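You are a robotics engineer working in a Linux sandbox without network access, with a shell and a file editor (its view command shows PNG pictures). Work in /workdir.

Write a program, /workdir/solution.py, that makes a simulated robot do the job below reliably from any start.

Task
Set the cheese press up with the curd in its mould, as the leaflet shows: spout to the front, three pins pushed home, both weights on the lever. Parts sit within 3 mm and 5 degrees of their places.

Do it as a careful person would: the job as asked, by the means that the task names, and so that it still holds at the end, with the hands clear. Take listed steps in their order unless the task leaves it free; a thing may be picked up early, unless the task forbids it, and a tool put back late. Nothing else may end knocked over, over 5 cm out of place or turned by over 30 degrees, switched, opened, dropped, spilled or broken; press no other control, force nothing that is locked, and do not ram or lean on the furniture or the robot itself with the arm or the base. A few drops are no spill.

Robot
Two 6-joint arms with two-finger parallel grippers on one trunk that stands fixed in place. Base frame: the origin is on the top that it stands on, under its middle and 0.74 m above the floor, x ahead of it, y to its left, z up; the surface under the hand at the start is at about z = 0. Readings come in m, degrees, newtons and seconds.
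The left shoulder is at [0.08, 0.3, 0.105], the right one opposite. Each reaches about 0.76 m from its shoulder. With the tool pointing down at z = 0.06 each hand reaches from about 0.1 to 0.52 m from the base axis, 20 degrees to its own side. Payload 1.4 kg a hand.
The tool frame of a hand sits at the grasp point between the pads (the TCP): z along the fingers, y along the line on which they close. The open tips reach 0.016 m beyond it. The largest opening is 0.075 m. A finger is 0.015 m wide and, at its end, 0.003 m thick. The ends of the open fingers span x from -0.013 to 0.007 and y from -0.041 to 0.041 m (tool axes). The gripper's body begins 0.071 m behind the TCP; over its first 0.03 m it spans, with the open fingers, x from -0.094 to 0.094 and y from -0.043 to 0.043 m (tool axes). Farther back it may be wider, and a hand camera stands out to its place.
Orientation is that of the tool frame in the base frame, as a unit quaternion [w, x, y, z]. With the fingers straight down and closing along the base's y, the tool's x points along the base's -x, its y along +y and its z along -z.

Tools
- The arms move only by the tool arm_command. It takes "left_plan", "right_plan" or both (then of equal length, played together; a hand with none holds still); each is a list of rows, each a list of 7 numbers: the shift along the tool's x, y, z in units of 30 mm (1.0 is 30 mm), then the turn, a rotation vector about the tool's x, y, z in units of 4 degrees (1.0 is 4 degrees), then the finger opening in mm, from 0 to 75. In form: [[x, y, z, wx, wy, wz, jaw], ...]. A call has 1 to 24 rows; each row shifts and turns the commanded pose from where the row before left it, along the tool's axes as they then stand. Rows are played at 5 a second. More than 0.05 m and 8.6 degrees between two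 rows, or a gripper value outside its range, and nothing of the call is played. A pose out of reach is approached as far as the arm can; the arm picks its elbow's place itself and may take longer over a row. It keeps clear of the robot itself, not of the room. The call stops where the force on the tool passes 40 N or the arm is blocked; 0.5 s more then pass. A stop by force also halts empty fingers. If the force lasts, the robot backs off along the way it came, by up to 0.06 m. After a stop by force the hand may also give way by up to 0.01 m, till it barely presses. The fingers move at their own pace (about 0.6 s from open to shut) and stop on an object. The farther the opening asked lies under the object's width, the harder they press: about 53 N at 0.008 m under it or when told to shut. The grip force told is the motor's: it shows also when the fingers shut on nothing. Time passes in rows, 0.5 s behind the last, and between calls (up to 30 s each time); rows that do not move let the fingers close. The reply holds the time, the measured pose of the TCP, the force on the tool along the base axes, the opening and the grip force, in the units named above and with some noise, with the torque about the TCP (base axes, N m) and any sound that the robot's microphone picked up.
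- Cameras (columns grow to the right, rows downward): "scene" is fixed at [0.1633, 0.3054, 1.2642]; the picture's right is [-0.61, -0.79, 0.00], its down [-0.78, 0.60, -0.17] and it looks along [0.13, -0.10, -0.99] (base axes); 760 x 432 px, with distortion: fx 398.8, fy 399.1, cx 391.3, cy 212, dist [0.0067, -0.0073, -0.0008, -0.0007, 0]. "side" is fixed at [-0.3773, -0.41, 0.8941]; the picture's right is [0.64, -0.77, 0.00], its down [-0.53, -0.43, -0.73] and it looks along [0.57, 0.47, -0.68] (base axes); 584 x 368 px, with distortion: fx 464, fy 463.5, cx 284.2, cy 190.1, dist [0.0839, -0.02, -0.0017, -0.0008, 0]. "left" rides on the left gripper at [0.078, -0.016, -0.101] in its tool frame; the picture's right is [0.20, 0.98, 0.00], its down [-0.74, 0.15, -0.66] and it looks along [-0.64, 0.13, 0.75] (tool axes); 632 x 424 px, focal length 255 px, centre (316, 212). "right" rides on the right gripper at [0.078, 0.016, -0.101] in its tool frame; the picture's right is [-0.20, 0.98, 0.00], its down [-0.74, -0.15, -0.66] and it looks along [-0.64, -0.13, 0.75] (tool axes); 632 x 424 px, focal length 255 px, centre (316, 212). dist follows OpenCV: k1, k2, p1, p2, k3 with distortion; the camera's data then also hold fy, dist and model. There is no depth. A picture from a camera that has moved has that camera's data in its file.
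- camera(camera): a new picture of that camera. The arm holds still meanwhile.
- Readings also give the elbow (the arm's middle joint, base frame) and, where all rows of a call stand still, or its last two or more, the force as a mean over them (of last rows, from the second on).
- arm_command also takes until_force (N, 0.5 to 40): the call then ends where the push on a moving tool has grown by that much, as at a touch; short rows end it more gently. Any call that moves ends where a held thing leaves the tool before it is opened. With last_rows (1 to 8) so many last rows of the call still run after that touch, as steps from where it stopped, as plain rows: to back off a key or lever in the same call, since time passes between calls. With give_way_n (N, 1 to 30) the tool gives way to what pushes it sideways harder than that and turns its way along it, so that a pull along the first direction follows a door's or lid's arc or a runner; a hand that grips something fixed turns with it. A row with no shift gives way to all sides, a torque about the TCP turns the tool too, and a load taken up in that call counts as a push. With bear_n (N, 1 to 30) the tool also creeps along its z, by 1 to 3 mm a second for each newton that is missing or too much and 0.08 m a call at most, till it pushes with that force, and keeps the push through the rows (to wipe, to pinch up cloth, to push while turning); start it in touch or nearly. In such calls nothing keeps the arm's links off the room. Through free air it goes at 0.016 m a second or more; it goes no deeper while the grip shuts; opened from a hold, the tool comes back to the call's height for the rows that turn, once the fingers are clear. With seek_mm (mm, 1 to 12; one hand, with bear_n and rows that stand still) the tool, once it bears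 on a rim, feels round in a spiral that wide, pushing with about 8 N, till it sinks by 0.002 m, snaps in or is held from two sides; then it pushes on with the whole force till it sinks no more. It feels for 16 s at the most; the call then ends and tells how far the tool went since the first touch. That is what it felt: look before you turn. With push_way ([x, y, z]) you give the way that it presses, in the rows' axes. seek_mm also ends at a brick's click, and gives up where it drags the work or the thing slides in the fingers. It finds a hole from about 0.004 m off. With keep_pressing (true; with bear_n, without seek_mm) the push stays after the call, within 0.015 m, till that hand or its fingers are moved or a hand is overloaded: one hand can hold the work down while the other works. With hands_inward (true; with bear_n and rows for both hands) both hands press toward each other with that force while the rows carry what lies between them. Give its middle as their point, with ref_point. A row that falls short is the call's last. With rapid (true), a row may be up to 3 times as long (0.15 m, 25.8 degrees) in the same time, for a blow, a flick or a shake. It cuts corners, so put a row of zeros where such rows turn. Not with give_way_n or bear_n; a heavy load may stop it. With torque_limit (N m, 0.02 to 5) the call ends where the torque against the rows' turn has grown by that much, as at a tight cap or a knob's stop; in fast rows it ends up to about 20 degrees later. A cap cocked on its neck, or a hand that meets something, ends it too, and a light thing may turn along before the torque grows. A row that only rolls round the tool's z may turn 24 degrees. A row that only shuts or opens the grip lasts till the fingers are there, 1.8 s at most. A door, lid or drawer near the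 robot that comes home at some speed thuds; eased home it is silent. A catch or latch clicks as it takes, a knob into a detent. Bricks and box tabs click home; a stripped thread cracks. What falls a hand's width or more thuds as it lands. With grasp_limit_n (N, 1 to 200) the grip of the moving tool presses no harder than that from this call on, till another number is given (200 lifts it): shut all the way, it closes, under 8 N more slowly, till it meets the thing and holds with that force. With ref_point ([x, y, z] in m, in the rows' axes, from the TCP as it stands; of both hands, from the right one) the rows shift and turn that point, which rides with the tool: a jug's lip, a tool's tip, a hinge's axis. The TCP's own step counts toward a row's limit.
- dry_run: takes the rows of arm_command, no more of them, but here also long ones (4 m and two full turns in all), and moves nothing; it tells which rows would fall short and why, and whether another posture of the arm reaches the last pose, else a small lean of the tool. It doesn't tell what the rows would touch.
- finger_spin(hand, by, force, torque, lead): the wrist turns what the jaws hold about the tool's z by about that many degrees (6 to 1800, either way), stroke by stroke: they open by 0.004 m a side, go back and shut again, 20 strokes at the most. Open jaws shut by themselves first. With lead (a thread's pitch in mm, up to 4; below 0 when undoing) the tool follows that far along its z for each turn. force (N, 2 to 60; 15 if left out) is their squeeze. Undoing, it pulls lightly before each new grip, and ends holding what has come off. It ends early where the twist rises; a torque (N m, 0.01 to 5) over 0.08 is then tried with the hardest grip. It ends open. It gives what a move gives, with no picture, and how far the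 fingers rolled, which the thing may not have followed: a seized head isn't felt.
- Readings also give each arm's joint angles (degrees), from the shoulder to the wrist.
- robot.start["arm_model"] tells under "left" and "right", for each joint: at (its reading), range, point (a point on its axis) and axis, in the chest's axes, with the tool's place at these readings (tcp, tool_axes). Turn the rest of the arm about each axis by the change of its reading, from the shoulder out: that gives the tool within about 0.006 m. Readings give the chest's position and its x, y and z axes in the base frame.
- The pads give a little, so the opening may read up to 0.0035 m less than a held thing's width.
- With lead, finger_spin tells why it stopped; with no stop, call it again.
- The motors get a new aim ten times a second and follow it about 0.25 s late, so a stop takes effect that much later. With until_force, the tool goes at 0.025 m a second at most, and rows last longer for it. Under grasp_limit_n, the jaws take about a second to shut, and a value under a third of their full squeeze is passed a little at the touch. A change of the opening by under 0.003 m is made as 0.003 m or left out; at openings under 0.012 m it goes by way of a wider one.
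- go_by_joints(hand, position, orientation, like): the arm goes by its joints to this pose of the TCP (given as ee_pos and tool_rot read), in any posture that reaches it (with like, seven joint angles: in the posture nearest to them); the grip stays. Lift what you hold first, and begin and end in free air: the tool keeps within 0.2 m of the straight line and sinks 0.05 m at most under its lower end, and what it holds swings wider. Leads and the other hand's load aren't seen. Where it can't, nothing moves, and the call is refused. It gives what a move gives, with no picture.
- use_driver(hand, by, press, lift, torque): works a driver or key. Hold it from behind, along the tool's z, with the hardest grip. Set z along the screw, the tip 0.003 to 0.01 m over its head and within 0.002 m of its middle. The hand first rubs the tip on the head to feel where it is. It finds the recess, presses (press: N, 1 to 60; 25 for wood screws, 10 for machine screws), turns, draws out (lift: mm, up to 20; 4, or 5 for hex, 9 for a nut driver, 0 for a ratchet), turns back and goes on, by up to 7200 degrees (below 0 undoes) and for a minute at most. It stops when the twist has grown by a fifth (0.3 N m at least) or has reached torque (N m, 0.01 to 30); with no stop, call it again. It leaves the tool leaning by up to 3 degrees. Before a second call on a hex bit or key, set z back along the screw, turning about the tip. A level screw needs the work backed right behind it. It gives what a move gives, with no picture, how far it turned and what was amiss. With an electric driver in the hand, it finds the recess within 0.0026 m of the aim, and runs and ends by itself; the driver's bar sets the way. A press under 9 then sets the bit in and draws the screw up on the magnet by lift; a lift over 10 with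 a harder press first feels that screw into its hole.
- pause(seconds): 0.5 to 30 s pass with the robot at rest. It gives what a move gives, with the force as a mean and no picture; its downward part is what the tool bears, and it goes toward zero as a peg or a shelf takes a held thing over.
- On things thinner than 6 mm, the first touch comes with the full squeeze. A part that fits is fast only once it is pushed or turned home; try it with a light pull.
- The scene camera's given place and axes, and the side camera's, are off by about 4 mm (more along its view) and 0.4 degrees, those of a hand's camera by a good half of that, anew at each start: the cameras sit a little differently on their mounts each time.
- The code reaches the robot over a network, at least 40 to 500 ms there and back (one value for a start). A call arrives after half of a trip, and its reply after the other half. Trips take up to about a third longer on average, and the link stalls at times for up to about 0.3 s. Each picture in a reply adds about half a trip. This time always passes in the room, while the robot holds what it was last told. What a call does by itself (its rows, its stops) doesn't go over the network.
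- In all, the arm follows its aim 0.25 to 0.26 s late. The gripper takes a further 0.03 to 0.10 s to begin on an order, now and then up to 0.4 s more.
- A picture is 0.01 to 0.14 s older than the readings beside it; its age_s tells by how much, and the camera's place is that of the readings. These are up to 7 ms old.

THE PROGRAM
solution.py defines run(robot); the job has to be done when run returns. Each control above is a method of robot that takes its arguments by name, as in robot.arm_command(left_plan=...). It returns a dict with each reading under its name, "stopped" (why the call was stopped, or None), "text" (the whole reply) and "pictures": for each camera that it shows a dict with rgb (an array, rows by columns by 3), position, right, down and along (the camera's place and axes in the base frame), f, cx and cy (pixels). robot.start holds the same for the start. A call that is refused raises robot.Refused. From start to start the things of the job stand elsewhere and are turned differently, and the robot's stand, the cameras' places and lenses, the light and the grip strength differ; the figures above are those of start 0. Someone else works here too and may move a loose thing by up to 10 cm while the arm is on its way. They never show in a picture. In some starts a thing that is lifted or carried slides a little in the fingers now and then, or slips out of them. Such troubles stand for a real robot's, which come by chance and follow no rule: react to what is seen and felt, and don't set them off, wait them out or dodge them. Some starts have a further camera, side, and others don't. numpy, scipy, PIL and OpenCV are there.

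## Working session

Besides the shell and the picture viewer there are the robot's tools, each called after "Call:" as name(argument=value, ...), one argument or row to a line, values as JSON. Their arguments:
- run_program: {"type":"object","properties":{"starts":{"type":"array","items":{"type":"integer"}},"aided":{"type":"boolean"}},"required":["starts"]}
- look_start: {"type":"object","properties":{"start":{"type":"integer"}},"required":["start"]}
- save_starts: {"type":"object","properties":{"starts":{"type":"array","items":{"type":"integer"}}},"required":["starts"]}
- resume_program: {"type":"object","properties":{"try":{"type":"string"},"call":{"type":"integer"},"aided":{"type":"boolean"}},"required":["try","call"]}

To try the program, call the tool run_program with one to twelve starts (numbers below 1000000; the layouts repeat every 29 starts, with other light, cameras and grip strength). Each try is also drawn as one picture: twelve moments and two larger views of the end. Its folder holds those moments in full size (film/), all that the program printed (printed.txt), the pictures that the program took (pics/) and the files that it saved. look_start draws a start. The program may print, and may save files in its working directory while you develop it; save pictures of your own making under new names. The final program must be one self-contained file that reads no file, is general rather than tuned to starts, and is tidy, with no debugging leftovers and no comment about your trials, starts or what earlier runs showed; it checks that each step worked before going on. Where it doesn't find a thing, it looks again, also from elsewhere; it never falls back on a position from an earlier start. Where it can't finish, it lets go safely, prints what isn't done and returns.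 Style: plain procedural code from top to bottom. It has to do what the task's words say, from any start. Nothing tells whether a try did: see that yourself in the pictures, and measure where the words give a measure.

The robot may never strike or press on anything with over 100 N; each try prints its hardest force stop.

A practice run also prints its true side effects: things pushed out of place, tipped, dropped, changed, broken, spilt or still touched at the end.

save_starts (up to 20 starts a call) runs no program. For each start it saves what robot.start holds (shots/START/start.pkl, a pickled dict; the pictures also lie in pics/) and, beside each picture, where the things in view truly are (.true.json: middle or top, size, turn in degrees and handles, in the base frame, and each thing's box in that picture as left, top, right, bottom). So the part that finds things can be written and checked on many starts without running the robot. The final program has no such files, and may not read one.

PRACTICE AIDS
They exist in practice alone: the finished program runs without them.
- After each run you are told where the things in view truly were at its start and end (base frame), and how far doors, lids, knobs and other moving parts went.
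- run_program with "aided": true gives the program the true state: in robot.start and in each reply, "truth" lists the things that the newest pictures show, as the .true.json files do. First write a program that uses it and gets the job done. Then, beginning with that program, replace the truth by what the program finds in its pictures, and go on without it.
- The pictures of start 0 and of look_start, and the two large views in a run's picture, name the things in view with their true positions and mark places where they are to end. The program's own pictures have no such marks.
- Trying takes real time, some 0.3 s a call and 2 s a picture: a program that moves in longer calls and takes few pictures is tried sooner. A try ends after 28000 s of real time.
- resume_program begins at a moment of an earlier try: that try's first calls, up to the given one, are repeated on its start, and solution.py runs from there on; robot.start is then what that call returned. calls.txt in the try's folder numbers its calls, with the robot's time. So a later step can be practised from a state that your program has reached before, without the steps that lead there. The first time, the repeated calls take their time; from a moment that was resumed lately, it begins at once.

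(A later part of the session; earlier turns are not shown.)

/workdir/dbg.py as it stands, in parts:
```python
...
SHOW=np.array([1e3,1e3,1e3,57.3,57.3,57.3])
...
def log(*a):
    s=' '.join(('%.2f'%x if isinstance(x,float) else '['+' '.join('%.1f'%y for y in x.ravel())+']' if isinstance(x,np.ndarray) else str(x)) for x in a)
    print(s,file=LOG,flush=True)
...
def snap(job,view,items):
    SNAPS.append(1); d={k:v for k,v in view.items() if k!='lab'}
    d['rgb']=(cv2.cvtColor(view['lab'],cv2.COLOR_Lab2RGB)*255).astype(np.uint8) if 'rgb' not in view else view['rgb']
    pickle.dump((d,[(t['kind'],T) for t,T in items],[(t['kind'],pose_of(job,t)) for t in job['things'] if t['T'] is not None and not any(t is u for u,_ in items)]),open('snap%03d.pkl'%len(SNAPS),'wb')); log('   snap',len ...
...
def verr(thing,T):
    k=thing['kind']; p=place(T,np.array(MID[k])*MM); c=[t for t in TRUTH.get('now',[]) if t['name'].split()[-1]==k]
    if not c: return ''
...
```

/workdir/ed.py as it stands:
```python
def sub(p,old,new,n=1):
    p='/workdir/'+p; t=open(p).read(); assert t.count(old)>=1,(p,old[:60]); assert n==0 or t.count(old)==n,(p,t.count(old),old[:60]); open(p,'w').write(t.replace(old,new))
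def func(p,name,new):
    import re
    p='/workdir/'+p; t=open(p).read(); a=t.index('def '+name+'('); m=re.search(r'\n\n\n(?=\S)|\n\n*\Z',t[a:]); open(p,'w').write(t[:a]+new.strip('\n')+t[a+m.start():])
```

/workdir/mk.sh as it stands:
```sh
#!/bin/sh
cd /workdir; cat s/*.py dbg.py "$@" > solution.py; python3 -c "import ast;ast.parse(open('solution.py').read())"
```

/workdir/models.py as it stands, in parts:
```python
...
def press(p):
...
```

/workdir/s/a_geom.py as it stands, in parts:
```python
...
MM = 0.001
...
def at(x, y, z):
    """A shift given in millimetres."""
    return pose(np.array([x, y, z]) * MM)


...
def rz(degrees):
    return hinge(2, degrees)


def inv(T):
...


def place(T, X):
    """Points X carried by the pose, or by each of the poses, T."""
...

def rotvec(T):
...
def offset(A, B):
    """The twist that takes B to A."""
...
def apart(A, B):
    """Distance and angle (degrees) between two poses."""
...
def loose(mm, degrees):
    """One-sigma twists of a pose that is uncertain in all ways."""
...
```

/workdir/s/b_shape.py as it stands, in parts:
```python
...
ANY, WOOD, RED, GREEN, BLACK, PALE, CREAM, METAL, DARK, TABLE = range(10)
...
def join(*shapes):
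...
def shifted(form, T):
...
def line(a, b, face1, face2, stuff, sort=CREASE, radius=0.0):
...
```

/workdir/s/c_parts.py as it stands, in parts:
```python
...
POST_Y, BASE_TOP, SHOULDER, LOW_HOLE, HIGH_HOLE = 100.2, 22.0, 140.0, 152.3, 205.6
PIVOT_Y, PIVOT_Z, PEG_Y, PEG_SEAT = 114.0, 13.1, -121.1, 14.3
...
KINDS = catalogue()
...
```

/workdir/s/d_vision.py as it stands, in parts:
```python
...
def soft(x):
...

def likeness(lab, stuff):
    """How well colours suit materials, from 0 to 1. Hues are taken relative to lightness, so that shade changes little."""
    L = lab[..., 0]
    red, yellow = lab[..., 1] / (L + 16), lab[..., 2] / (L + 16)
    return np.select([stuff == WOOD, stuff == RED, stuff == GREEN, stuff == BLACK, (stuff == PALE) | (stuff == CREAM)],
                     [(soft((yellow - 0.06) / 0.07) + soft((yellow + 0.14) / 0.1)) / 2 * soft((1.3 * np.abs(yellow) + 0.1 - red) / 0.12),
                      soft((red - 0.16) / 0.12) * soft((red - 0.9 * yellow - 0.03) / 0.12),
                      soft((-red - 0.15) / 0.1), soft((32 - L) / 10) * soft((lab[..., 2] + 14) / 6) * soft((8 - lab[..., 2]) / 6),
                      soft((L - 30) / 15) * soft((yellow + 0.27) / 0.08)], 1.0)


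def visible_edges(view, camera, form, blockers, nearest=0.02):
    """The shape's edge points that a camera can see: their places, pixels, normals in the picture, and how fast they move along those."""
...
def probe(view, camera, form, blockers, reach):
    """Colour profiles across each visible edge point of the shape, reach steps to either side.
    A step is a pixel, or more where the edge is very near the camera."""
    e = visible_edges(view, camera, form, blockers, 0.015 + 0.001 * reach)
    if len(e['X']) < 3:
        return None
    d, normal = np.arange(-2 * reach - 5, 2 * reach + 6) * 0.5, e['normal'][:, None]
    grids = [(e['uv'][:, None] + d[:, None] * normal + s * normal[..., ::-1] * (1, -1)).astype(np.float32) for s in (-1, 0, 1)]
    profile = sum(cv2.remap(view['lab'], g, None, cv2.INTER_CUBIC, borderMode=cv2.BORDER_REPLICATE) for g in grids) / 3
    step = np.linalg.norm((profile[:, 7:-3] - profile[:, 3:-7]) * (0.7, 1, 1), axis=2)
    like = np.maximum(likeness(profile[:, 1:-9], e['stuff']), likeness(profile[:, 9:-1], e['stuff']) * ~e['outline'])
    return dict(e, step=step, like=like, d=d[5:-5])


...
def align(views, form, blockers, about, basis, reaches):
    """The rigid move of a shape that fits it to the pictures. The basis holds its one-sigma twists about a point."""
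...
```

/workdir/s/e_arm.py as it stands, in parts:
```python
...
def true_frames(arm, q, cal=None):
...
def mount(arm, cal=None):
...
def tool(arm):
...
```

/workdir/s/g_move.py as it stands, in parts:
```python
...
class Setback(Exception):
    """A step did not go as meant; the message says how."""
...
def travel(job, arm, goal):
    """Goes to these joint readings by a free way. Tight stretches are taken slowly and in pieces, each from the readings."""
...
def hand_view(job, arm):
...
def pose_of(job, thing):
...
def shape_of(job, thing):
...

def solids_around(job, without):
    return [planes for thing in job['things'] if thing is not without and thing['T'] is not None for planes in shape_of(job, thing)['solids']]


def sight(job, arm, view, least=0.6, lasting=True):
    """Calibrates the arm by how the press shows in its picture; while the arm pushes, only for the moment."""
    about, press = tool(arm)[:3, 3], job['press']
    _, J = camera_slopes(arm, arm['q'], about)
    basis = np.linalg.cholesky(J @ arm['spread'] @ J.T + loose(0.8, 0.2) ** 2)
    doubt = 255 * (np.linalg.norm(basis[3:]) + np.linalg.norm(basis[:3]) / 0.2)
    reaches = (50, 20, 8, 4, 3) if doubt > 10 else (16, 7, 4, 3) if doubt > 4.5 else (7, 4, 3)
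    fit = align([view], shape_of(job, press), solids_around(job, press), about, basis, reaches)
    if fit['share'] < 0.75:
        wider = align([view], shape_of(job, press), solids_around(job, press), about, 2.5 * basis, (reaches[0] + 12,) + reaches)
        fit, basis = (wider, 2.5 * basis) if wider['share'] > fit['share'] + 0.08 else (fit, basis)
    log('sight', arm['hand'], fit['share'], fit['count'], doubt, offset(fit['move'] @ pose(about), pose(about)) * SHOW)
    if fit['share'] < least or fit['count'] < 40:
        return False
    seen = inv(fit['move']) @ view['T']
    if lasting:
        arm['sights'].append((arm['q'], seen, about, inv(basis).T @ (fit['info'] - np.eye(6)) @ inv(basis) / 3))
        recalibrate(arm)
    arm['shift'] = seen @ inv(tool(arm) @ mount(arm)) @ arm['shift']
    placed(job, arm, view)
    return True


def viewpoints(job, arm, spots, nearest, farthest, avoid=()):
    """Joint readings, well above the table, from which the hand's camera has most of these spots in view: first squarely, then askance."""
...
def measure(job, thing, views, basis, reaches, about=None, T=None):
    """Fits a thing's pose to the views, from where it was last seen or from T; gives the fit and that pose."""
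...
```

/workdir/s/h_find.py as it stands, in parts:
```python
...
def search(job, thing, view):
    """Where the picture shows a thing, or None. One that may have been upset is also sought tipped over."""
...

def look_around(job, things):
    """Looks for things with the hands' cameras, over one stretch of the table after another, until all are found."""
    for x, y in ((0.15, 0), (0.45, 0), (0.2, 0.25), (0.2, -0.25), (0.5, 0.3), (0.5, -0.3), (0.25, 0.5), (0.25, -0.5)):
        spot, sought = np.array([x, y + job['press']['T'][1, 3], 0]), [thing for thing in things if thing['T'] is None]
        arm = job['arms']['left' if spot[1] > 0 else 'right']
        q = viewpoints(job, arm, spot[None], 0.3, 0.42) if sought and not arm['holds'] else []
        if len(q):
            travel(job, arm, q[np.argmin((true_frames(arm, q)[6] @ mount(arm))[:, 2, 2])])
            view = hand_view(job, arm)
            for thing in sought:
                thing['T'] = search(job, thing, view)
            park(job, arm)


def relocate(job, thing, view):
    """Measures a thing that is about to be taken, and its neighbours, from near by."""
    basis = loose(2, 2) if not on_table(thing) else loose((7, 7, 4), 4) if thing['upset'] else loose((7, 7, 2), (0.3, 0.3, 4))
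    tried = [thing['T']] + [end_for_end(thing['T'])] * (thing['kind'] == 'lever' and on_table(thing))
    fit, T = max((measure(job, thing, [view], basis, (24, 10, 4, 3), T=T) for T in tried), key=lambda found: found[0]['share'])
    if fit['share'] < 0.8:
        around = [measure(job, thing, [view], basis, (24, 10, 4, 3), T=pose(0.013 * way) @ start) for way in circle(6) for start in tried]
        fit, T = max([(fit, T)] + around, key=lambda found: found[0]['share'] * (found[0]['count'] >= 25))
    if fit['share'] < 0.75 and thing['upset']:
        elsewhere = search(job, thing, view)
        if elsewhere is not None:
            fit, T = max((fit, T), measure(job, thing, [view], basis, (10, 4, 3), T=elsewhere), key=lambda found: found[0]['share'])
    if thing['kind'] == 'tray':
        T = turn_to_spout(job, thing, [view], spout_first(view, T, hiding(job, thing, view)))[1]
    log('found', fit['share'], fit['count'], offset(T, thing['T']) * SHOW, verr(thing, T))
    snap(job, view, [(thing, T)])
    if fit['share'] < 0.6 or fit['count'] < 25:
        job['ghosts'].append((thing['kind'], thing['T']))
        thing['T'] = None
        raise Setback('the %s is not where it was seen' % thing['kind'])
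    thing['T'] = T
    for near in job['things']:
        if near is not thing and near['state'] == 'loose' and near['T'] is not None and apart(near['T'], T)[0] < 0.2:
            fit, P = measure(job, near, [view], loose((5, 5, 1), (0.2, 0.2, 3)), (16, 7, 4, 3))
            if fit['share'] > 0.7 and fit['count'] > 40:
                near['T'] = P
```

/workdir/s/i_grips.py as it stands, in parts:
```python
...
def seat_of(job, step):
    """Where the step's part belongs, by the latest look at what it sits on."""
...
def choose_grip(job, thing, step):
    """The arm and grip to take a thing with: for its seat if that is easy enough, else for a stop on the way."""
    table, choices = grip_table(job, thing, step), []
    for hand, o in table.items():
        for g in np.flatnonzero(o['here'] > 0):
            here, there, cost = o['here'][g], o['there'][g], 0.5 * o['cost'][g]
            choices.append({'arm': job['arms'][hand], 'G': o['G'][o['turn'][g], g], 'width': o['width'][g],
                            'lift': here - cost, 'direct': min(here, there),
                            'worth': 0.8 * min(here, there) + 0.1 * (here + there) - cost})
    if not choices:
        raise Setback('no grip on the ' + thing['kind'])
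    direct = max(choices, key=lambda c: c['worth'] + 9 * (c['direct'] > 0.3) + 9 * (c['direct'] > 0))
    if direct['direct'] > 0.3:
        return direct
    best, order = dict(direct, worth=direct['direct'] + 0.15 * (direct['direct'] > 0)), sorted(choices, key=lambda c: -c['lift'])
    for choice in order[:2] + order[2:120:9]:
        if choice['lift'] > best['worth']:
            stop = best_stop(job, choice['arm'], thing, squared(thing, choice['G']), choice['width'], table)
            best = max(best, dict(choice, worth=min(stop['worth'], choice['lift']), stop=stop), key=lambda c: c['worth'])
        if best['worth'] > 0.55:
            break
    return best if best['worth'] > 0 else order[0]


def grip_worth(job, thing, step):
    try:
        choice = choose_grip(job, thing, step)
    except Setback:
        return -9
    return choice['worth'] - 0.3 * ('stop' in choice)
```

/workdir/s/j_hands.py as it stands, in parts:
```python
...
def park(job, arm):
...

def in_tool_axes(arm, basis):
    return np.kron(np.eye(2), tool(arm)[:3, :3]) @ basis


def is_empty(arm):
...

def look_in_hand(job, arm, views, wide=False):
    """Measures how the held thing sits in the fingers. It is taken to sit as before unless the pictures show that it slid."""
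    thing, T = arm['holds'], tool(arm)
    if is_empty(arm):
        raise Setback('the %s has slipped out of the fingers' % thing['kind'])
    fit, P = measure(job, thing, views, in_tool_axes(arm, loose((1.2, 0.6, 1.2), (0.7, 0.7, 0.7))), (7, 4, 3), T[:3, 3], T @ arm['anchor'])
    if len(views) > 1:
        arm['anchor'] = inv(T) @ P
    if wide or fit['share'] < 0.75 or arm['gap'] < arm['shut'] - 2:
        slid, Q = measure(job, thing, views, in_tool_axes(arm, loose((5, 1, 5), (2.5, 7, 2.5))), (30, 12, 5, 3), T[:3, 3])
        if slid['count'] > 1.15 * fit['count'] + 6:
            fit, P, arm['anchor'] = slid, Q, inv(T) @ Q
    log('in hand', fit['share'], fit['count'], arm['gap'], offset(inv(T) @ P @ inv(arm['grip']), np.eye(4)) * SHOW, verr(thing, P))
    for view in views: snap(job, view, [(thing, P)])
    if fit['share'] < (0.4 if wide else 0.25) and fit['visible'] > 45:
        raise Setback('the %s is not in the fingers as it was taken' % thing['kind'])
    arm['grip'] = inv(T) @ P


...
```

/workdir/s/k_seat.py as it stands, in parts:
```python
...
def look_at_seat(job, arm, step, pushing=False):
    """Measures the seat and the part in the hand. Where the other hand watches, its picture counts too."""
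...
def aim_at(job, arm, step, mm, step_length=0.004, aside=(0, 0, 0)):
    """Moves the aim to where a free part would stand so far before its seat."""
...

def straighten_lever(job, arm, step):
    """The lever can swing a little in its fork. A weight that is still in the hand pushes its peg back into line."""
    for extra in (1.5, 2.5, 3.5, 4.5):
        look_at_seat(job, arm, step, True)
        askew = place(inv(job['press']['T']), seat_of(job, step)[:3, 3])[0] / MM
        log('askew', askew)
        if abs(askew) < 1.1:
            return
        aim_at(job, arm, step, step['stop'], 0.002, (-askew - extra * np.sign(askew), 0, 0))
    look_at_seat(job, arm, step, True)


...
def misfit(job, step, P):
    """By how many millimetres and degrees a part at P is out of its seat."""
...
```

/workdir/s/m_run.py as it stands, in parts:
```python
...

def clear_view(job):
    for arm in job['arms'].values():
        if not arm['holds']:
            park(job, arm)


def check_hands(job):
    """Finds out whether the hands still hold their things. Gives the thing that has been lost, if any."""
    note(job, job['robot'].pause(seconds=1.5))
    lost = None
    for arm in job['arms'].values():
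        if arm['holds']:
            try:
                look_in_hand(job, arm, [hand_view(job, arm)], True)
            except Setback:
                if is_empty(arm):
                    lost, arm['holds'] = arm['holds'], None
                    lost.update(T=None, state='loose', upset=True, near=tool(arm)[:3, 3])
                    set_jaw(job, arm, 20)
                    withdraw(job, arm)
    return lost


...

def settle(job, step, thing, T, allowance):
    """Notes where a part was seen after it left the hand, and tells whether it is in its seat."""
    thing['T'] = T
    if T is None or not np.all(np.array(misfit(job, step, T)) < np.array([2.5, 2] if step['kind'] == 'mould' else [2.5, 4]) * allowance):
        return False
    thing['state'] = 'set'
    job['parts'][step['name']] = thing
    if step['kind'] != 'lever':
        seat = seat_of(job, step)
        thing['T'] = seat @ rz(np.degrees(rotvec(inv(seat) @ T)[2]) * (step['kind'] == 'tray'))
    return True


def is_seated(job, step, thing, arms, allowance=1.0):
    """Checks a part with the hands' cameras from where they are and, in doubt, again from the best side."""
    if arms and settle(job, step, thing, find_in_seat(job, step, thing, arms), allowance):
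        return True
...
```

```bash
cd /workdir && ls runs/040_start141 | head -20 | tr '\n' ' '; echo; for s in 118 132 141 142 143 144; do echo "== $s"; awk '/^===== first weight/{p=1} p' runs/040_start$s/log.txt | grep "^askew\|^=====\|^release\|^seated\|^onto" | awk '/^askew/{print l; print; q=1; next} /^onto/{l=$0; if(r){print "  after:",$0; r=0}; next} /^release/{r=1; next} /^seated/{next} {print}' | sed 's/onto [0-9. ]*\[[^]]*\]//' | tr '\n' ' ' | cut -c1-420; echo; done
```

```text
calls.txt film film.png job_beam.pkl job_curd.pkl job_first_weight.pkl job_follower.pkl job_left_pin.pkl job_lever.pkl job_lever_pin.pkl job_mould.pkl job_plunger.pkl job_right_pin.pkl job_second_weight.pkl job_tray.pkl k.pkl log.txt pics printed.txt route.pkl 
== 118
===== first weight  E[0.4 -3.1 0.6 y-0.5] askew 2.75  E[-0.4 -3.9 0.5 y-0.0] askew 1.01   after:  E[-1.2 -2.7 0.3 y-1.0] ===== second weight  E[1.0 -5.3 -0.2 y-0.2] askew 1.73  E[1.0 -6.1 -0.1 y-0.8] askew -0.47   after:  E[1.0 -5.4 -0.6 y-0.7] 

== 132
===== first weight  E[5.0 1.7 1.5 y0.1] askew -0.02   after:  E[5.1 2.8 1.5 y0.5] ===== second weight  E[5.4 3.1 1.5 y-0.4] askew 1.12  E[5.9 3.4 1.6 y0.4] askew 0.15   after:  E[5.3 2.7 1.5 y0.4] 

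== 141
===== first weight  E[-2.3 13.2 0.9 y0.7] askew 0.64   after:  E[-2.4 13.4 0.1 y0.9] ===== second weight  E[-3.3 13.2 1.1 y1.3] askew 0.81   after:  E[-3.0 13.7 1.0 y1.4] 

== 142
===== first weight  E[3.5 -9.0 0.5 y0.4] askew -1.84  E[3.4 -8.6 0.3 y-0.5] askew -0.71   after:  E[2.9 -8.7 0.9 y-0.4] ===== second weight  E[4.0 -6.6 0.9 y-1.0] askew -1.21  E[4.5 -6.3 -0.1 y-0.4] askew 0.45   after:  E[3.8 -5.5 0.2 y-0.3] 

== 143
===== first weight  E[-0.3 6.2 1.7 y-0.6] askew -1.88  E[-0.1 6.8 1.3 y-0.5] askew -0.51   after:  E[-0.4 7.6 0.4 y-0.5] ===== second weight  E[-0.5 5.7 0.0 y-0.2] askew -0.28   after:  E[0.3 6.5 0.3 y-0.4] 

== 144
===== first weight  E[9.7 -4.7 1.1 y1.3] askew -1.09   after:  E[9.7 -4.5 0.6 y1.2] ===== second weight  E[9.9 -4.6 1.2 y-0.2] askew -1.98  E[9.1 -4.8 0.8 y0.0] askew -1.25  E[9.2 -5.2 0.6 y0.2] askew -0.70   after:  E[9.0 -4.6 -0.1 y0.3] 
```

```bash
cd /workdir && cat > /tmp/e.py <<'EOF'
from ed import *
func('s/d_vision.py','likeness','''def likeness(lab, stuff):
    """How well colours suit materials, from 0 to 1. Hues are taken relative to lightness, so that shade changes little."""
    L = lab[..., 0]
    red, yellow = lab[..., 1] / (L + 16), lab[..., 2] / (L + 16)
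    warm = (soft((yellow - 0.06) / 0.07) + soft((yellow + 0.14) / 0.1)) / 2 * soft((red + 0.22) / 0.1)
    return np.select([stuff == WOOD, stuff == RED, stuff == GREEN, stuff == BLACK, (stuff == PALE) | (stuff == CREAM)],
                     [warm * soft((1.3 * np.abs(yellow) + 0.1 - red) / 0.12),
                      soft((red - 0.16) / 0.12) * soft((red - 0.9 * yellow - 0.03) / 0.12),
                      soft((-red - 0.15) / 0.1),
                      soft((32 - L) / 10) * soft((lab[..., 2] + 14) / 6) * soft((8 - lab[..., 2]) / 6),
                      soft((L - 30) / 15) * soft((yellow + 0.27) / 0.08)], 1.0)
''')
func('s/h_find.py','look_around','''def view_of_spot(job, spot, distance):
    """A picture of a spot on the table, taken as steeply as can be by the nearer hand, or None."""
    arm = job['arms']['left' if spot[1] > 0 else 'right']
    q = [] if arm['holds'] else viewpoints(job, arm, spot[None], distance, distance + 0.12)
    if not len(q):
        return None
    travel(job, arm, q[np.argmin((true_frames(arm, q)[6] @ mount(arm))[:, 2, 2])])
    view = hand_view(job, arm)
    park(job, arm)
    return view


def look_around(job, things):
    """Looks for things with the hands' cameras, over one stretch of the table after another, until all are found."""
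    for x, y in ((0.15, 0), (0.45, 0), (0.2, 0.25), (0.2, -0.25), (0.5, 0.3), (0.5, -0.3), (0.25, 0.5), (0.25, -0.5)):
        sought = [thing for thing in things if thing['T'] is None]
        view = view_of_spot(job, np.array([x, y + job['press']['T'][1, 3], 0]), 0.3) if sought else None
        for thing in sought if view else ():
            thing['T'] = search(job, thing, view)


def strike_off(job, thing):
    """Notes that a thing is not where it seemed to be, so that it is sought elsewhere."""
    job['ghosts'].append((thing['kind'], thing['T']))
    thing['T'] = None


def loose_near(job, T):
    return [thing for thing in job['things'] if thing['state'] == 'loose' and thing['T'] is not None and apart(thing['T'], T)[0] < 0.2]


def look_again(job, T):
    """Checks from near by all that seems to lie round a place."""
    view = view_of_spot(job, T[:3, 3], 0.2)
    for thing in loose_near(job, T) if view else ():
        fit, P = measure(job, thing, [view], loose((7, 7, 2), (0.3 + 3 * thing['upset'], 0.3 + 3 * thing['upset'], 4)), (24, 10, 4, 3))
        log('again', thing['kind'], fit['share'], fit['count'], fit['visible'])
        if fit['share'] > 0.7 and fit['count'] > 40:
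            thing['T'] = P
        elif fit['share'] < 0.5 and fit['visible'] > 30:
            strike_off(job, thing)
''')
sub('s/h_find.py',"""        job['ghosts'].append((thing['kind'], thing['T']))
        thing['T'] = None
        raise Setback""","""        strike_off(job, thing)
        raise Setback""")
sub('s/h_find.py',"""    for near in job['things']:
        if near is not thing and near['state'] == 'loose' and near['T'] is not None and apart(near['T'], T)[0] < 0.2:
""","""    for near in loose_near(job, T):
        if near is not thing:
""")
sub('s/i_grips.py',"""        raise Setback('no grip on the ' + thing['kind'])
""","""        return None
""")
sub('s/i_grips.py',"else for a stop on the way.","else for a stop on the way, else None.")
func('s/i_grips.py','grip_worth','''def grip_worth(job, thing, step):
    choice = choose_grip(job, thing, step)
    return choice['worth'] - 0.3 * ('stop' in choice) if choice else -9
''')
sub('s/j_hands.py',"""        choice = choose_grip(job, thing, step)
""","""        choice = choose_grip(job, thing, step)
        if choice is None:
            clear_view(job)
            look_again(job, thing['T'])
            raise Setback('no grip on the ' + thing['kind'])
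""")
t=open('s/m_run.py').read(); a=t.index('def clear_view'); b=t.index('def check_hands'); cv=t[a:b]
sub('s/m_run.py',cv,''); sub('s/j_hands.py','def in_tool_axes',cv+'def in_tool_axes')
func('s/k_seat.py','straighten_lever','''def off_middle(job, T):
    """How far (mm) something at T is behind the middle plane of the press."""
    return place(inv(job['press']['T']), T[:3, 3])[0] / MM


def straighten_lever(job, arm, step):
    """The lever can swing a little in its fork. A weight that is still in the hand pushes its peg back into line."""
    for extra in (1.5, 2.3, 3.1, 3.9, 4.7):
        look_at_seat(job, arm, step, True)
        askew = off_middle(job, seat_of(job, step))
        log('askew', askew, off_middle(job, pose_of(job, arm['holds'])))
        if abs(askew) < 0.8:
            return
        aim_at(job, arm, step, step['stop'], 0.002, (-askew - extra * np.sign(askew), 0, 0))
    look_at_seat(job, arm, step, True)
''')
sub('s/m_run.py',"""        return False
    thing['state'] = 'set'""","""        return False
    log('middle', off_middle(job, T), off_middle(job, seat_of(job, step)))
    if step['kind'] == 'weight' and abs(off_middle(job, T) + off_middle(job, seat_of(job, step))) / 2 > 1.7 * allowance:
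        return False
    thing['state'] = 'set'""")
EOF
PYTHONPATH=. python3 /tmp/e.py && ./mk.sh
```

```text
(no output)
```

Call:
run_program(
  starts=[1007,1003,1009],
  aided=true,
)

```text
start 1007: the program ran to its end; ended at 1519 s after 907 calls; force stops 0; side effects: none; picture: runs/043_start1007/film.png
truly, at the start (base frame, m): steel whey tray middle [0.325, 0.318, 0.009], turned 115.0 degrees; white cheese mould middle [0.279, 0.159, 0.039], turned -72.0 degrees; fresh curd middle [0.403, 0.153, 0.035], turned -84.0 degrees; green follower middle [0.101, 0.1, 0.017], turned 165.0 degrees; oak cross beam middle [0.165, -0.275, 0.012], turned -97.0 degrees; red press pin middle [0.384, -0.247, 0.008], turned -92.0 degrees; red press pin middle [0.293, -0.328, 0.008], turned -98.0 degrees; red press pin middle [0.406, -0.357, 0.008], turned -73.0 degrees; beech plunger middle [0.45, -0.024, 0.037], turned -104.0 degrees; ash lever middle [0.562, -0.382, 0.028], turned -65.0 degrees; iron press weight middle [0.232, -0.48, 0.009], turned -66.0 degrees; iron press weight middle [0.34, -0.481, 0.009], turned 134.0 degrees; curd stand middle [0.403, 0.153, 0.003], turned -84.0 degrees; cheese press leaflet middle [0.61, 0.326, 0.133], turned -93.0 degrees; plunger stand middle [0.233, -0.065, 0.013], turned -90.0 degrees
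truly, at the end (base frame, m): steel whey tray middle [0.345, -0.079, 0.031], turned -91.0 degrees; white cheese mould middle [0.358, -0.08, 0.065], turned -103.0 degrees; green follower middle [0.357, -0.079, 0.101], turned 107.0 degrees; oak cross beam middle [0.358, -0.081, 0.152], turned -90.0 degrees; red press pin middle [0.356, 0.02, 0.206], turned -90.0 degrees; red press pin middle [0.345, -0.18, 0.152], turned -90.0 degrees; red press pin middle [0.345, 0.02, 0.152], turned -91.0 degrees; beech plunger middle [0.358, -0.081, 0.154], turned -161.0 degrees; ash lever middle [0.359, -0.095, 0.218], turned -89.0 degrees; iron press weight middle [0.36, -0.215, 0.212], turned 9.0 degrees; iron press weight middle [0.361, -0.216, 0.229], turned -179.0 degrees
The mould has come out of its seat.
The cheese press is set up.

start 1003: the program ran to its end; ended at 1616 s after 837 calls; force stops 0; side effects: none; picture: runs/043_start1003/film.png
truly, at the start (base frame, m): steel whey tray middle [0.322, 0.504, 0.009], turned 80.0 degrees; white cheese mould middle [0.243, 0.291, 0.039], turned 96.0 degrees; fresh curd middle [0.382, 0.294, 0.035], turned -81.0 degrees; green follower middle [0.166, 0.177, 0.017], turned -111.0 degrees; oak cross beam middle [0.154, -0.109, 0.012], turned 76.0 degrees; red press pin middle [0.406, -0.109, 0.008], turned -62.0 degrees; red press pin middle [0.375, -0.19, 0.008], turned -91.0 degrees; red press pin middle [0.268, -0.184, 0.008], turned -75.0 degrees; beech plunger middle [0.542, 0.045, 0.037], turned 61.0 degrees; ash lever middle [0.511, -0.181, 0.028], turned -106.0 degrees; iron press weight middle [0.28, -0.303, 0.009], turned -92.0 degrees; iron press weight middle [0.376, -0.338, 0.009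], turned -75.0 degrees; curd stand middle [0.382, 0.294, 0.003], turned -81.0 degrees; cheese press leaflet middle [0.607, 0.465, 0.133], turned -83.0 degrees; plunger stand middle [0.233, 0.085, 0.013], turned -90.0 degrees
truly, at the end (base frame, m): steel whey tray middle [0.344, 0.072, 0.031], turned -94.0 degrees; white cheese mould middle [0.358, 0.072, 0.065], turned 54.0 degrees; fresh curd middle [0.357, 0.074, 0.055], turned -103.0 degrees; green follower middle [0.358, 0.073, 0.101], turned -135.0 degrees; oak cross beam middle [0.359, 0.069, 0.152], turned 90.0 degrees; red press pin middle [0.346, 0.17, 0.152], turned -91.0 degrees; red press pin middle [0.356, 0.17, 0.206], turned -90.0 degrees; red press pin middle [0.346, -0.03, 0.152], turned -90.0 degrees; beech plunger middle [0.359, 0.07, 0.154], turned 62.0 degrees; ash lever middle [0.359, 0.056, 0.218], turned -90.0 degrees; iron press weight middle [0.359, -0.065, 0.212], turned -33.0 degrees; iron press weight middle [0.36, -0.066, 0.229], turned -28.0 degrees; separator disc middle [0.163, -0.926, 0.013], turned -90.0 degrees
right pin, try 1: the right pin is not in its seat
second weight, try 1: the second weight is not in its seat
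The cheese press is set up.

start 1009: the program ran to its end; ended at 1381 s after 818 calls; force stops 0; side effects: none; picture: runs/043_start1009/film.png
truly, at the start (base frame, m): steel whey tray middle [0.218, 0.673, 0.009], turned 141.0 degrees; white cheese mould middle [0.216, 0.375, 0.039], turned -94.0 degrees; fresh curd middle [0.362, 0.487, 0.035], turned -107.0 degrees; green follower middle [0.081, 0.153, 0.017], turned -178.0 degrees; oak cross beam middle [0.254, -0.013, 0.012], turned -95.0 degrees; red press pin middle [0.353, 0.048, 0.008], turned -92.0 degrees; red press pin middle [0.397, -0.028, 0.008], turned -60.0 degrees; red press pin middle [0.348, -0.1, 0.008], turned -86.0 degrees; beech plunger middle [0.453, 0.227, 0.037], turned 133.0 degrees; ash lever middle [0.515, -0.035, 0.028], turned -112.0 degrees; iron press weight middle [0.17, -0.104, 0.009], turned 117.0 degrees; iron press weight middle [0.345, -0.219, 0.009], turned -117.0 degrees; plunger stand middle [0.233, 0.235, 0.013], turned -90.0 degrees; curd stand middle [0.362, 0.487, 0.003], turned -107.0 degrees; cheese press leaflet middle [0.615, 0.519, 0.133], turned -74.0 degrees
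truly, at the end (base frame, m): steel whey tray middle [0.345, 0.221, 0.031], turned -90.0 degrees; white cheese mould middle [0.358, 0.222, 0.065], turned -175.0 degrees; fresh curd middle [0.357, 0.223, 0.055], turned -148.0 degrees; green follower middle [0.357, 0.222, 0.101], turned -26.0 degrees; oak cross beam middle [0.358, 0.22, 0.152], turned -90.0 degrees; red press pin middle [0.355, 0.32, 0.206], turned 90.0 degrees; red press pin middle [0.345, 0.32, 0.152], turned -90.0 degrees; red press pin middle [0.346, 0.12, 0.152], turned -89.0 degrees; beech plunger middle [0.358, 0.22, 0.154], turned -152.0 degrees; ash lever middle [0.358, 0.205, 0.218], turned -90.0 degrees; iron press weight middle [0.358, 0.084, 0.229], turned 170.0 degrees; iron press weight middle [0.358, 0.084, 0.212], turned -96.0 degrees; separator disc middle [0.163, -0.776, 0.013], turned -90.0 degrees; separator disc middle [0.255, -0.776, 0.013], turned -90.0 degrees; separator disc middle [0.163, -0.869, 0.013], turned -90.0 degrees; separator disc middle [0.255, -0.869, 0.013], turned -90.0 degrees
right pin, try 1: the right pin is not in its seat
lever pin, try 1: the left arm was stopped: stopped in row 13 (left hand): the held thing left the tool; the commanded pose is now the measured one
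The cheese press is set up.
```

```bash
cd /workdir; awk '/^===== tray/{p=1} /^===== curd/{p=0} p' runs/043_start1003/log.txt | grep "^found\|^in hand\|^near\|^line\|^entered\|^release\|^seated\|^onto\|^====\|^withdraw" | sed 's/\[[^]]*\] E/E/' | cut -c1-100 | head -44; echo; awk '/^===== first weight/{p=1} p' runs/043_start1007/log.txt | grep "^askew\|^middle\|^====\|^seated" | cut -c1-100;  grep "^onto" runs/043_start1007/log.txt | tail -3 | sed 's/\[[^]]*\] E/E/'; awk '/^===== beam/{p=1} /^===== plunger/{p=0} p' runs/043_start1007/log.txt | grep "^seated" | cut -c1-100
```

```text
===== tray
found 0.89 287 E[4.2 -6.5 1.4 y-0.5]
near 0.77 517 E[4.2 -6.1 0.9 y-0.1]
in hand 0.78 266 1.10 E[4.7 -5.9 0.7 y3.9]
in hand 0.75 256 1.10 E[1.6 -8.1 0.2 y3.1]
in hand 0.76 531 1.10 E[2.2 -8.1 -0.5 y3.2]
in hand 0.74 509 1.10 E[2.0 -8.4 -0.7 y3.6]
line up 11.10 2.11 2.11
in hand 0.73 507 1.10 E[2.2 -8.7 -0.7 y3.9]
line up 10.98 2.20 2.20
in hand 0.75 526 1.10 E[2.5 -8.7 -0.2 y3.9]
line up 12.57 2.53 2.53
in hand 0.73 506 1.10 E[2.3 -8.2 -0.1 y3.8]
line up 10.58 1.94 1.94
in hand 0.74 508 1.10 E[2.5 -8.7 -0.8 y3.8]
entered 2.91 1.18
in hand 0.72 493 1.10 E[2.4 -7.9 -0.6 y3.8]
release 1.21 1.37
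withdraw 0 [-0.6 6.4 16.9 30.7]
seated tray [85.6 0.0 0.0] 0.99 3.44 E[2.2 -7.9 -0.2 y0.3]
===== mould
found 0.96 199 E[2.2 -6.0 2.6]
near 0.82 350 E[1.8 -6.3 2.1]
in hand 0.84 168 64.30 E[2.2 -5.9 2.7]
onto 0.75 133 E[2.1 -8.2 0.4 y0.3]
in hand 0.76 153 64.30 E[1.4 -7.1 1.2]
onto 0.83 338 E[2.1 -8.2 -0.0 y-0.0]
in hand 0.76 253 64.30 E[1.5 -8.0 0.1]
onto 0.82 333 E[2.3 -7.9 -0.2 y-0.2]
in hand 0.70 231 64.30 E[1.5 -7.3 -0.1]
line up 7.02 1.54 1.54
onto 0.83 332 E[2.4 -8.0 -0.3 y-0.3]
in hand 0.78 256 64.30 E[2.2 -7.6 0.1]
line up 8.35 0.73 0.73
onto 0.83 333 E[2.4 -8.1 -0.3 y-0.3]
in hand 0.73 243 64.30 E[1.3 -7.9 -0.0]
line up 7.19 0.89 0.89
onto 0.82 330 E[2.4 -8.0 -0.3 y-0.3]
in hand 0.70 232 64.30 E[1.7 -7.7 0.5]
line up 6.67 0.82 0.82
onto 0.81 331 E[2.4 -8.0 -0.2 y-0.3]
in hand 0.74 232 64.30 E[2.3 -7.1 0.3]
entered 0.50 0.96
onto 0.81 334 E[2.4 -8.0 -0.2 y-0.3]

===== first weight
askew 0.06 0.57
seated first weight [104.8] 0.57 0.74 E[6.9 7.5 0.7]
middle -0.33 -0.19
===== second weight
askew 0.64 0.39
seated second weight [70.6 56.9 54.6 25.8] 0.46 0.67 E[4.7 7.1 -0.7]
middle 0.48 0.16
onto 0.88 122 E[5.4 7.1 1.0 y-0.3]
onto 0.94 130 E[5.8 7.4 1.0 y-0.2]
onto 0.96 134 E[5.1 7.4 0.3 y-0.4]
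seated beam [90.0 78.5 74.9 26.3] 1.62 0.41 E[7.1 7.4 1.5 y0.1]
seated left pin [99.2] 0.60 1.11 E[7.0 8.2 -0.2 y0.5]
seated right pin [97.7] 2.34 0.74 E[6.7 7.2 0.5 y-0.8]
```

```bash
cd /workdir && cat > /tmp/t.py <<'EOF'
import glob,re
for f in sorted(glob.glob('runs/03[69]_*/log.txt')+glob.glob('runs/04[03]_*/log.txt')):
    t=open(f).read(); t=t[t.index('===== tray'):t.index('===== mould')].split('\n')
    g=[l for l in t if l.startswith('grip')][0]; n=[l for l in t if l.startswith('near')][0]; h=[l for l in t if l.startswith('in hand')]; s=[l for l in t if l.startswith('seated')][-1]
    y=lambda l:float(re.search(r'y(-?[\d.]+)\]',l).group(1)) if re.search(r'y(-?[\d.]+)\]',l) else 99
    o=re.search(r'\[([^]]*)\]',h[0]).group(1)
    print(f[5:-8].replace('start',''),g.split()[5][:2],'off',o,'| yerr near %.1f hand %.1f last %.1f seat %.1f'%(y(n),y(h[0]),y(h[-1]),y(s)),'mis',s.split(']')[1].split()[1])
EOF
python3 /tmp/t.py
```

```text
036_13 0. off -0.8 1.0 -0.9 -0.4 -0.5 0.2 | yerr near 0.0 hand -1.3 last -1.0 seat -2.0 mis 0.50
036_15 40 off 2.5 -1.4 -2.1 -2.5 0.1 -3.3 | yerr near 0.1 hand -5.4 last -0.0 seat 0.3 mis 0.50
036_19 20 off 0.5 1.8 0.1 1.3 0.4 3.9 | yerr near -1.0 hand -0.1 last -0.2 seat 0.7 mis 0.59
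036_21 30 off 2.5 0.6 -1.6 0.0 0.1 0.8 | yerr near 0.1 hand 3.3 last 0.6 seat -0.3 mis 1.56
036_22 40 off -3.5 1.9 1.2 7.0 -0.1 8.4 | yerr near 0.2 hand -1.5 last -1.3 seat -0.1 mis 0.95
036_23 20 off 1.5 1.0 -0.9 0.6 0.1 -2.2 | yerr near -1.3 hand -0.7 last -1.6 seat -0.9 mis 0.70
036_25 20 off 3.6 -0.8 -0.9 0.0 0.5 1.0 | yerr near -0.6 hand 3.3 last 0.2 seat -0.0 mis 0.25
036_4 30 off 0.9 1.3 -1.9 1.5 0.6 3.5 | yerr near -0.1 hand -0.1 last 0.7 seat 0.5 mis 0.76
036_5 0. off 1.3 0.1 1.0 0.0 0.0 -1.7 | yerr near -0.1 hand 0.8 last -0.4 seat -0.8 mis 0.38
036_9 0. off -0.6 -1.1 0.3 -0.4 -0.4 -0.6 | yerr near 0.1 hand 0.8 last -0.2 seat -0.4 mis 0.61
039_117 30 off 3.0 0.4 -2.3 -0.3 0.3 0.2 | yerr near -0.2 hand 3.5 last 0.1 seat 0.4 mis 0.58
039_118 10 off -0.8 0.4 0.8 -0.3 -0.2 -0.3 | yerr near -0.8 hand -0.7 last -0.1 seat -0.3 mis 0.08
039_119 30 off -1.4 1.0 -0.0 1.4 0.0 3.7 | yerr near 0.3 hand 0.1 last 0.1 seat 1.1 mis 0.41
039_126 20 off 0.4 0.2 -1.9 -1.3 0.5 -3.4 | yerr near 0.4 hand 0.3 last 0.1 seat -0.2 mis 0.50
039_127 30 off 3.4 0.3 -1.5 -0.2 -0.3 0.1 | yerr near -0.2 hand 3.1 last -0.2 seat -0.0 mis 0.33
039_128 20 off 0.8 0.3 -0.6 -1.3 0.1 -2.8 | yerr near 0.0 hand -0.0 last 0.1 seat 0.1 mis 0.48
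039_130 30 off -0.0 0.5 -1.3 1.3 0.7 3.3 | yerr near -0.9 hand -0.6 last -0.0 seat 0.1 mis 0.63
039_132 20 off 0.6 1.2 0.6 1.1 -0.1 3.8 | yerr near -0.1 hand 0.1 last 0.1 seat 0.1 mis 0.18
039_133 30 off -0.5 0.8 -0.5 1.5 0.5 3.7 | yerr near 0.0 hand -0.1 last 0.1 seat 0.3 mis 0.44
039_134 20 off 1.9 0.4 -0.9 1.2 0.5 3.0 | yerr near -0.8 hand -0.2 last -0.3 seat -0.2 mis 0.22
039_136 20 off 0.5 0.3 0.7 1.4 0.1 4.0 | yerr near -0.8 hand -1.0 last 0.0 seat 0.5 mis 0.50
039_140 20 off -0.1 -0.4 -0.1 -1.5 0.2 -3.8 | yerr near 0.7 hand 0.9 last 0.2 seat 0.2 mis 0.16
040_118 10 off -1.2 0.4 0.8 -0.4 -0.4 -0.0 | yerr near -0.9 hand -1.0 last -1.0 seat -0.7 mis 0.64
040_132 20 off 0.9 1.2 0.4 1.1 0.1 3.8 | yerr near -0.0 hand 0.2 last 0.1 seat 1.2 mis 1.16
040_141 20 off 0.5 0.9 0.1 1.2 -0.2 3.8 | yerr near -0.2 hand -0.3 last 0.9 seat 1.1 mis 0.57
040_142 20 off -0.0 0.7 0.0 1.0 0.2 3.7 | yerr near -0.3 hand -0.3 last 0.1 seat -0.3 mis 0.30
040_143 0. off 1.1 0.6 -0.2 0.4 -0.1 -1.5 | yerr near -0.2 hand -0.6 last -0.3 seat -0.5 mis 0.48
040_144 30 off -0.2 1.0 -0.2 1.4 0.5 3.2 | yerr near 0.1 hand -0.4 last 0.1 seat -0.4 mis 0.54
043_1003 30 off 2.3 -0.3 -1.8 -0.6 -0.0 0.4 | yerr near -0.1 hand 3.9 last 3.8 seat 0.3 mis 3.44
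043_1007 30 off 2.7 0.7 -2.4 -0.2 -0.1 0.1 | yerr near 0.2 hand 3.2 last 0.1 seat 0.2 mis 0.50
043_1009 20 off 0.8 1.2 -0.9 1.9 0.3 0.1 | yerr near -1.3 hand -0.2 last -0.3 seat -0.6 mis 0.72
```

```bash
cd /workdir && ls runs/043_start1007/pics | tail -5; python3 -c "
import json;print(json.load(open('runs/043_start1007/pics/'+sorted(__import__('os').listdir('runs/043_start1007/pics'))[-2])).keys())"; sed -n 1,21p dbg.py | cut -c1-220; tail -4 runs/043_start1007/calls.txt | cut -c1-150
```

```text
947_left.png
951_right.json
951_right.png
952_left.json
952_left.png
dict_keys(['position', 'right', 'down', 'along', 'f', 'cx', 'cy', 'age_s'])
import pickle
np.set_printoptions(precision=2,suppress=True,linewidth=200)
SHOW=np.array([1e3,1e3,1e3,57.3,57.3,57.3])
LOG=open('log.txt','w') if 'dev' not in globals().get('MODE','') else None
def log(*a):
    s=' '.join(('%.2f'%x if isinstance(x,float) else '['+' '.join('%.1f'%y for y in x.ravel())+']' if isinstance(x,np.ndarray) else str(x)) for x in a)
    print(s,file=LOG,flush=True)
SNAPS=[]
def snap(job,view,items):
    SNAPS.append(1); d={k:v for k,v in view.items() if k!='lab'}
    d['rgb']=(cv2.cvtColor(view['lab'],cv2.COLOR_Lab2RGB)*255).astype(np.uint8) if 'rgb' not in view else view['rgb']
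    pickle.dump((d,[(t['kind'],T) for t,T in items],[(t['kind'],pose_of(job,t)) for t in job['things'] if t['T'] is not None and not any(t is u for u,_ in items)]),open('snap%03d.pkl'%len(SNAPS),'wb')); log('   snap',len
_make_view=make_view
def make_view(p): return dict(_make_view(p),rgb=p['rgb'])
_route=route
def route(job,arm,goal,m):
    p=_route(job,arm,goal,m)
    if LOG: pickle.dump((CALLS[0],strip(job),arm['hand'],goal,p),open('route.pkl','ab'))
    return p
TRUTH={}
CALLS=[0]; CMD={}; STEP=['']
904 1507.0 s arm_command
905 1512.2 s arm_command
906 1517.9 s arm_command
907 1518.9 s arm_command
```

```bash
cd /workdir && export OMP_NUM_THREADS=1 && cat > wx.py <<'EOF'
exec(open('/workdir/dev.py').read())
import re
rows=[]
for d in sorted(glob.glob('runs/03[69]_*')+glob.glob('runs/04[03]_*')):
    L=open(d+'/log.txt').read().split('\n')
    i=[k for k,l in enumerate(L) if l.startswith('seated second weight')]
    if not i: continue
    i=i[-1]; ex=float(re.search(r'E\[(\S+)',L[i]).group(1)); n=[int(l.split()[1]) for l in L[i+1:i+3] if 'snap' in l]
    S=[pickle.load(open(d+'/snap%03d.pkl'%k,'rb')) for k in n]
    W=S[0][1][0][1]; rest=S[0][2]; true=(W[0,3]*1e3-ex)-358.5
    P=dict(rest); press=P['press']; views=[]
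    for v,_,_ in S:
        views.append(dict(v,lab=cv2.cvtColor(cv2.GaussianBlur(v['rgb'].astype(np.float32)/255,(0,0),0.6),cv2.COLOR_RGB2Lab)))
    sh=lambda k,T:shifted(KINDS[k]['shape'],T)
    allf=[(k,T) for k,T in rest]+[('weight',W)]
    sol=lambda wo:[p for k,T in allf if k not in wo for p in sh(k,T)['solids']]
    om=lambda T:place(inv(press),T[:3,3])[0]*1e3
    def peg(vs):
        lv=P['lever']; f=align(vs,sh('lever',lv),sol(['lever']),place(lv,MM*np.array([0,PIVOT_Y,PIVOT_Z])),loose((0.5,1,1),(1,0.7,0.7)),(7,4,3)); return om(f['move']@lv@at(0,PEG_Y,14))
    def wt(vs):
        f=align(vs,sh('weight',W),sol(['weight']),W[:3,3],loose((2,2,0.3),(0.3,0.3,0.1)),(7,4,3)); return om(f['move']@W)
    def resight(kinds,b):
        out=[]
        for v in views:
            form=join(*[sh(k,T if k!='beam' or b is None else b) for k,T in rest if k in kinds])
            f=align([v],form,sol(kinds),W[:3,3],loose(1.5,0.35),(7,4,3)); out.append(dict(v,T=inv(f['move'])@v['T']))
        return out
    v1=resight(['press'],None); v2=resight(['press','beam'],press@at(0,0,SHOULDER))
    r=[true,om(W),om(P['lever']@at(0,PEG_Y,14)),wt(v1),peg(v1),wt(v2),peg(v2)]; rows.append(r)
R=np.array(rows); print(len(R),'true rms',R[:,0].std(),R[:,0].mean())
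for k,nm in enumerate(['wt0','peg0','wt press','peg press','wt +beam','peg +beam'],1):
    e=R[:,k]-R[:,0]; print(nm,'mean %.2f sd %.2f max %.2f'%(e.mean(),e.std(),np.abs(e).max()))
for a,b in ((1,2),(3,4),(5,6)):
    e=(R[:,a]+R[:,b])/2-R[:,0]; print('avg',a,'mean %.2f sd %.2f max %.2f'%(e.mean(),e.std(),np.abs(e).max()))
EOF
python3 wx.py
```

```text
30 true rms 1.173772976870119 0.01670332719747118
wt0 mean -0.16 sd 0.90 max 2.01
peg0 mean -0.18 sd 1.06 max 2.45
wt press mean 0.25 sd 0.81 max 2.10
peg press mean 0.21 sd 0.95 max 2.05
wt +beam mean 0.14 sd 0.74 max 1.57
peg +beam mean -0.22 sd 0.83 max 1.83
avg 1 mean -0.17 sd 0.96 max 2.13
avg 3 mean 0.23 sd 0.85 max 2.08
avg 5 mean -0.04 sd 0.73 max 1.70
```

```bash
cd /workdir && cat > /tmp/e.py <<'EOF'
from ed import *
func('s/j_hands.py','look_in_hand','''def pivoted(before, grip):
    """The tray turns about the spot where its rim is pinched. Where its spout does not show, the shift of its middle tells by how much."""
    a, b = (place(inv(G), (0, 0, 11 * MM)) for G in (before, grip))
    return grip @ rz(np.degrees(np.arctan2(b[1], b[0]) - np.arctan2(a[1], a[0])))


def look_in_hand(job, arm, views, wide=False):
    """Measures how the held thing sits in the fingers. It is taken to sit as before unless the pictures show that it slid."""
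    thing, T, lasting = arm['holds'], tool(arm), len(views) > 1
    if is_empty(arm):
        raise Setback('the %s has slipped out of the fingers' % thing['kind'])
    basis = in_tool_axes(arm, loose((1.2, 0.6, 1.2), 0.7))
    fit, P = measure(job, thing, views, basis, (7, 4, 3), T[:3, 3], T @ arm['anchor'])
    if wide or fit['share'] < 0.75 or arm['gap'] < arm['shut'] - 2:
        basis = in_tool_axes(arm, loose((5, 1, 5), (2.5, 7, 2.5)))
        slid, Q = measure(job, thing, views, basis, (30, 12, 5, 3), T[:3, 3])
        if slid['count'] > 1.15 * fit['count'] + 6:
            fit, P, lasting = slid, Q, True
    if not fit['whole']:
        P = T @ pivoted(arm['anchor'], inv(T) @ P)
    log('in hand', fit['share'], fit['count'], arm['gap'], offset(inv(T) @ P @ inv(arm['grip']), np.eye(4)) * SHOW, verr(thing, P), '' if fit['whole'] else 'piv')
    for view in views: snap(job, view, [(thing, P)])
    if fit['share'] < (0.4 if wide else 0.25) and fit['visible'] > 45:
        raise Setback('the %s is not in the fingers as it was taken' % thing['kind'])
    arm['grip'] = inv(T) @ P
    if lasting:
        arm['anchor'] = arm['grip']
''')
func('s/g_move.py','solids_around','''def solids_around(job, *left_out):
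    things = [thing for thing in job['things'] if thing['T'] is not None and not any(thing is one for one in left_out)]
    return [planes for thing in things for planes in shape_of(job, thing)['solids']]


def landmark(job):
    """The shape that the arms are measured against, and what may hide it. For the weights, high up, the beam counts too."""
    press = job['press']
    if 'lever pin' not in job['parts']:
        return shape_of(job, press), solids_around(job, press)
    beam = shifted(KINDS['beam']['shape'], press['T'] @ at(0, 0, SHOULDER))
    return join(shape_of(job, press), beam), solids_around(job, press, job['parts']['beam'])
''')
sub('s/g_move.py',"    about, press = tool(arm)[:3, 3], job['press']\n    _, J","    about, (form, blockers) = tool(arm)[:3, 3], landmark(job)\n    _, J")
sub('s/g_move.py',"align([view], shape_of(job, press), solids_around(job, press), about,","align([view], form, blockers, about,",2)
func('s/m_run.py','settle','''def settle(job, step, thing, T, allowance):
    """Notes where a part was seen after it left the hand, and tells whether it is in its seat."""
    thing['T'] = T
    if T is None:
        return False
    seat, (mm, degrees) = seat_of(job, step), misfit(job, step, T)
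    askew = abs(off_middle(job, T) + off_middle(job, seat)) / 2 * (step['kind'] == 'weight')
    log('middle', off_middle(job, T), off_middle(job, seat))
    if max(mm / 2.5, degrees / {'tray': 3, 'mould': 2}.get(step['kind'], 4), askew / 1.7) > allowance:
        return False
    thing['state'] = 'set'
    job['parts'][step['name']] = thing
    if step['kind'] != 'lever':
        thing['T'] = seat @ rz(np.degrees(rotvec(inv(seat) @ T)[2]) * (step['kind'] == 'tray'))
    return True
''')
EOF
PYTHONPATH=. python3 /tmp/e.py && echo "LEAFLET=LEAFLET[:1]" > /tmp/only.py && ./mk.sh /tmp/only.py
```

```text
(no output)
```

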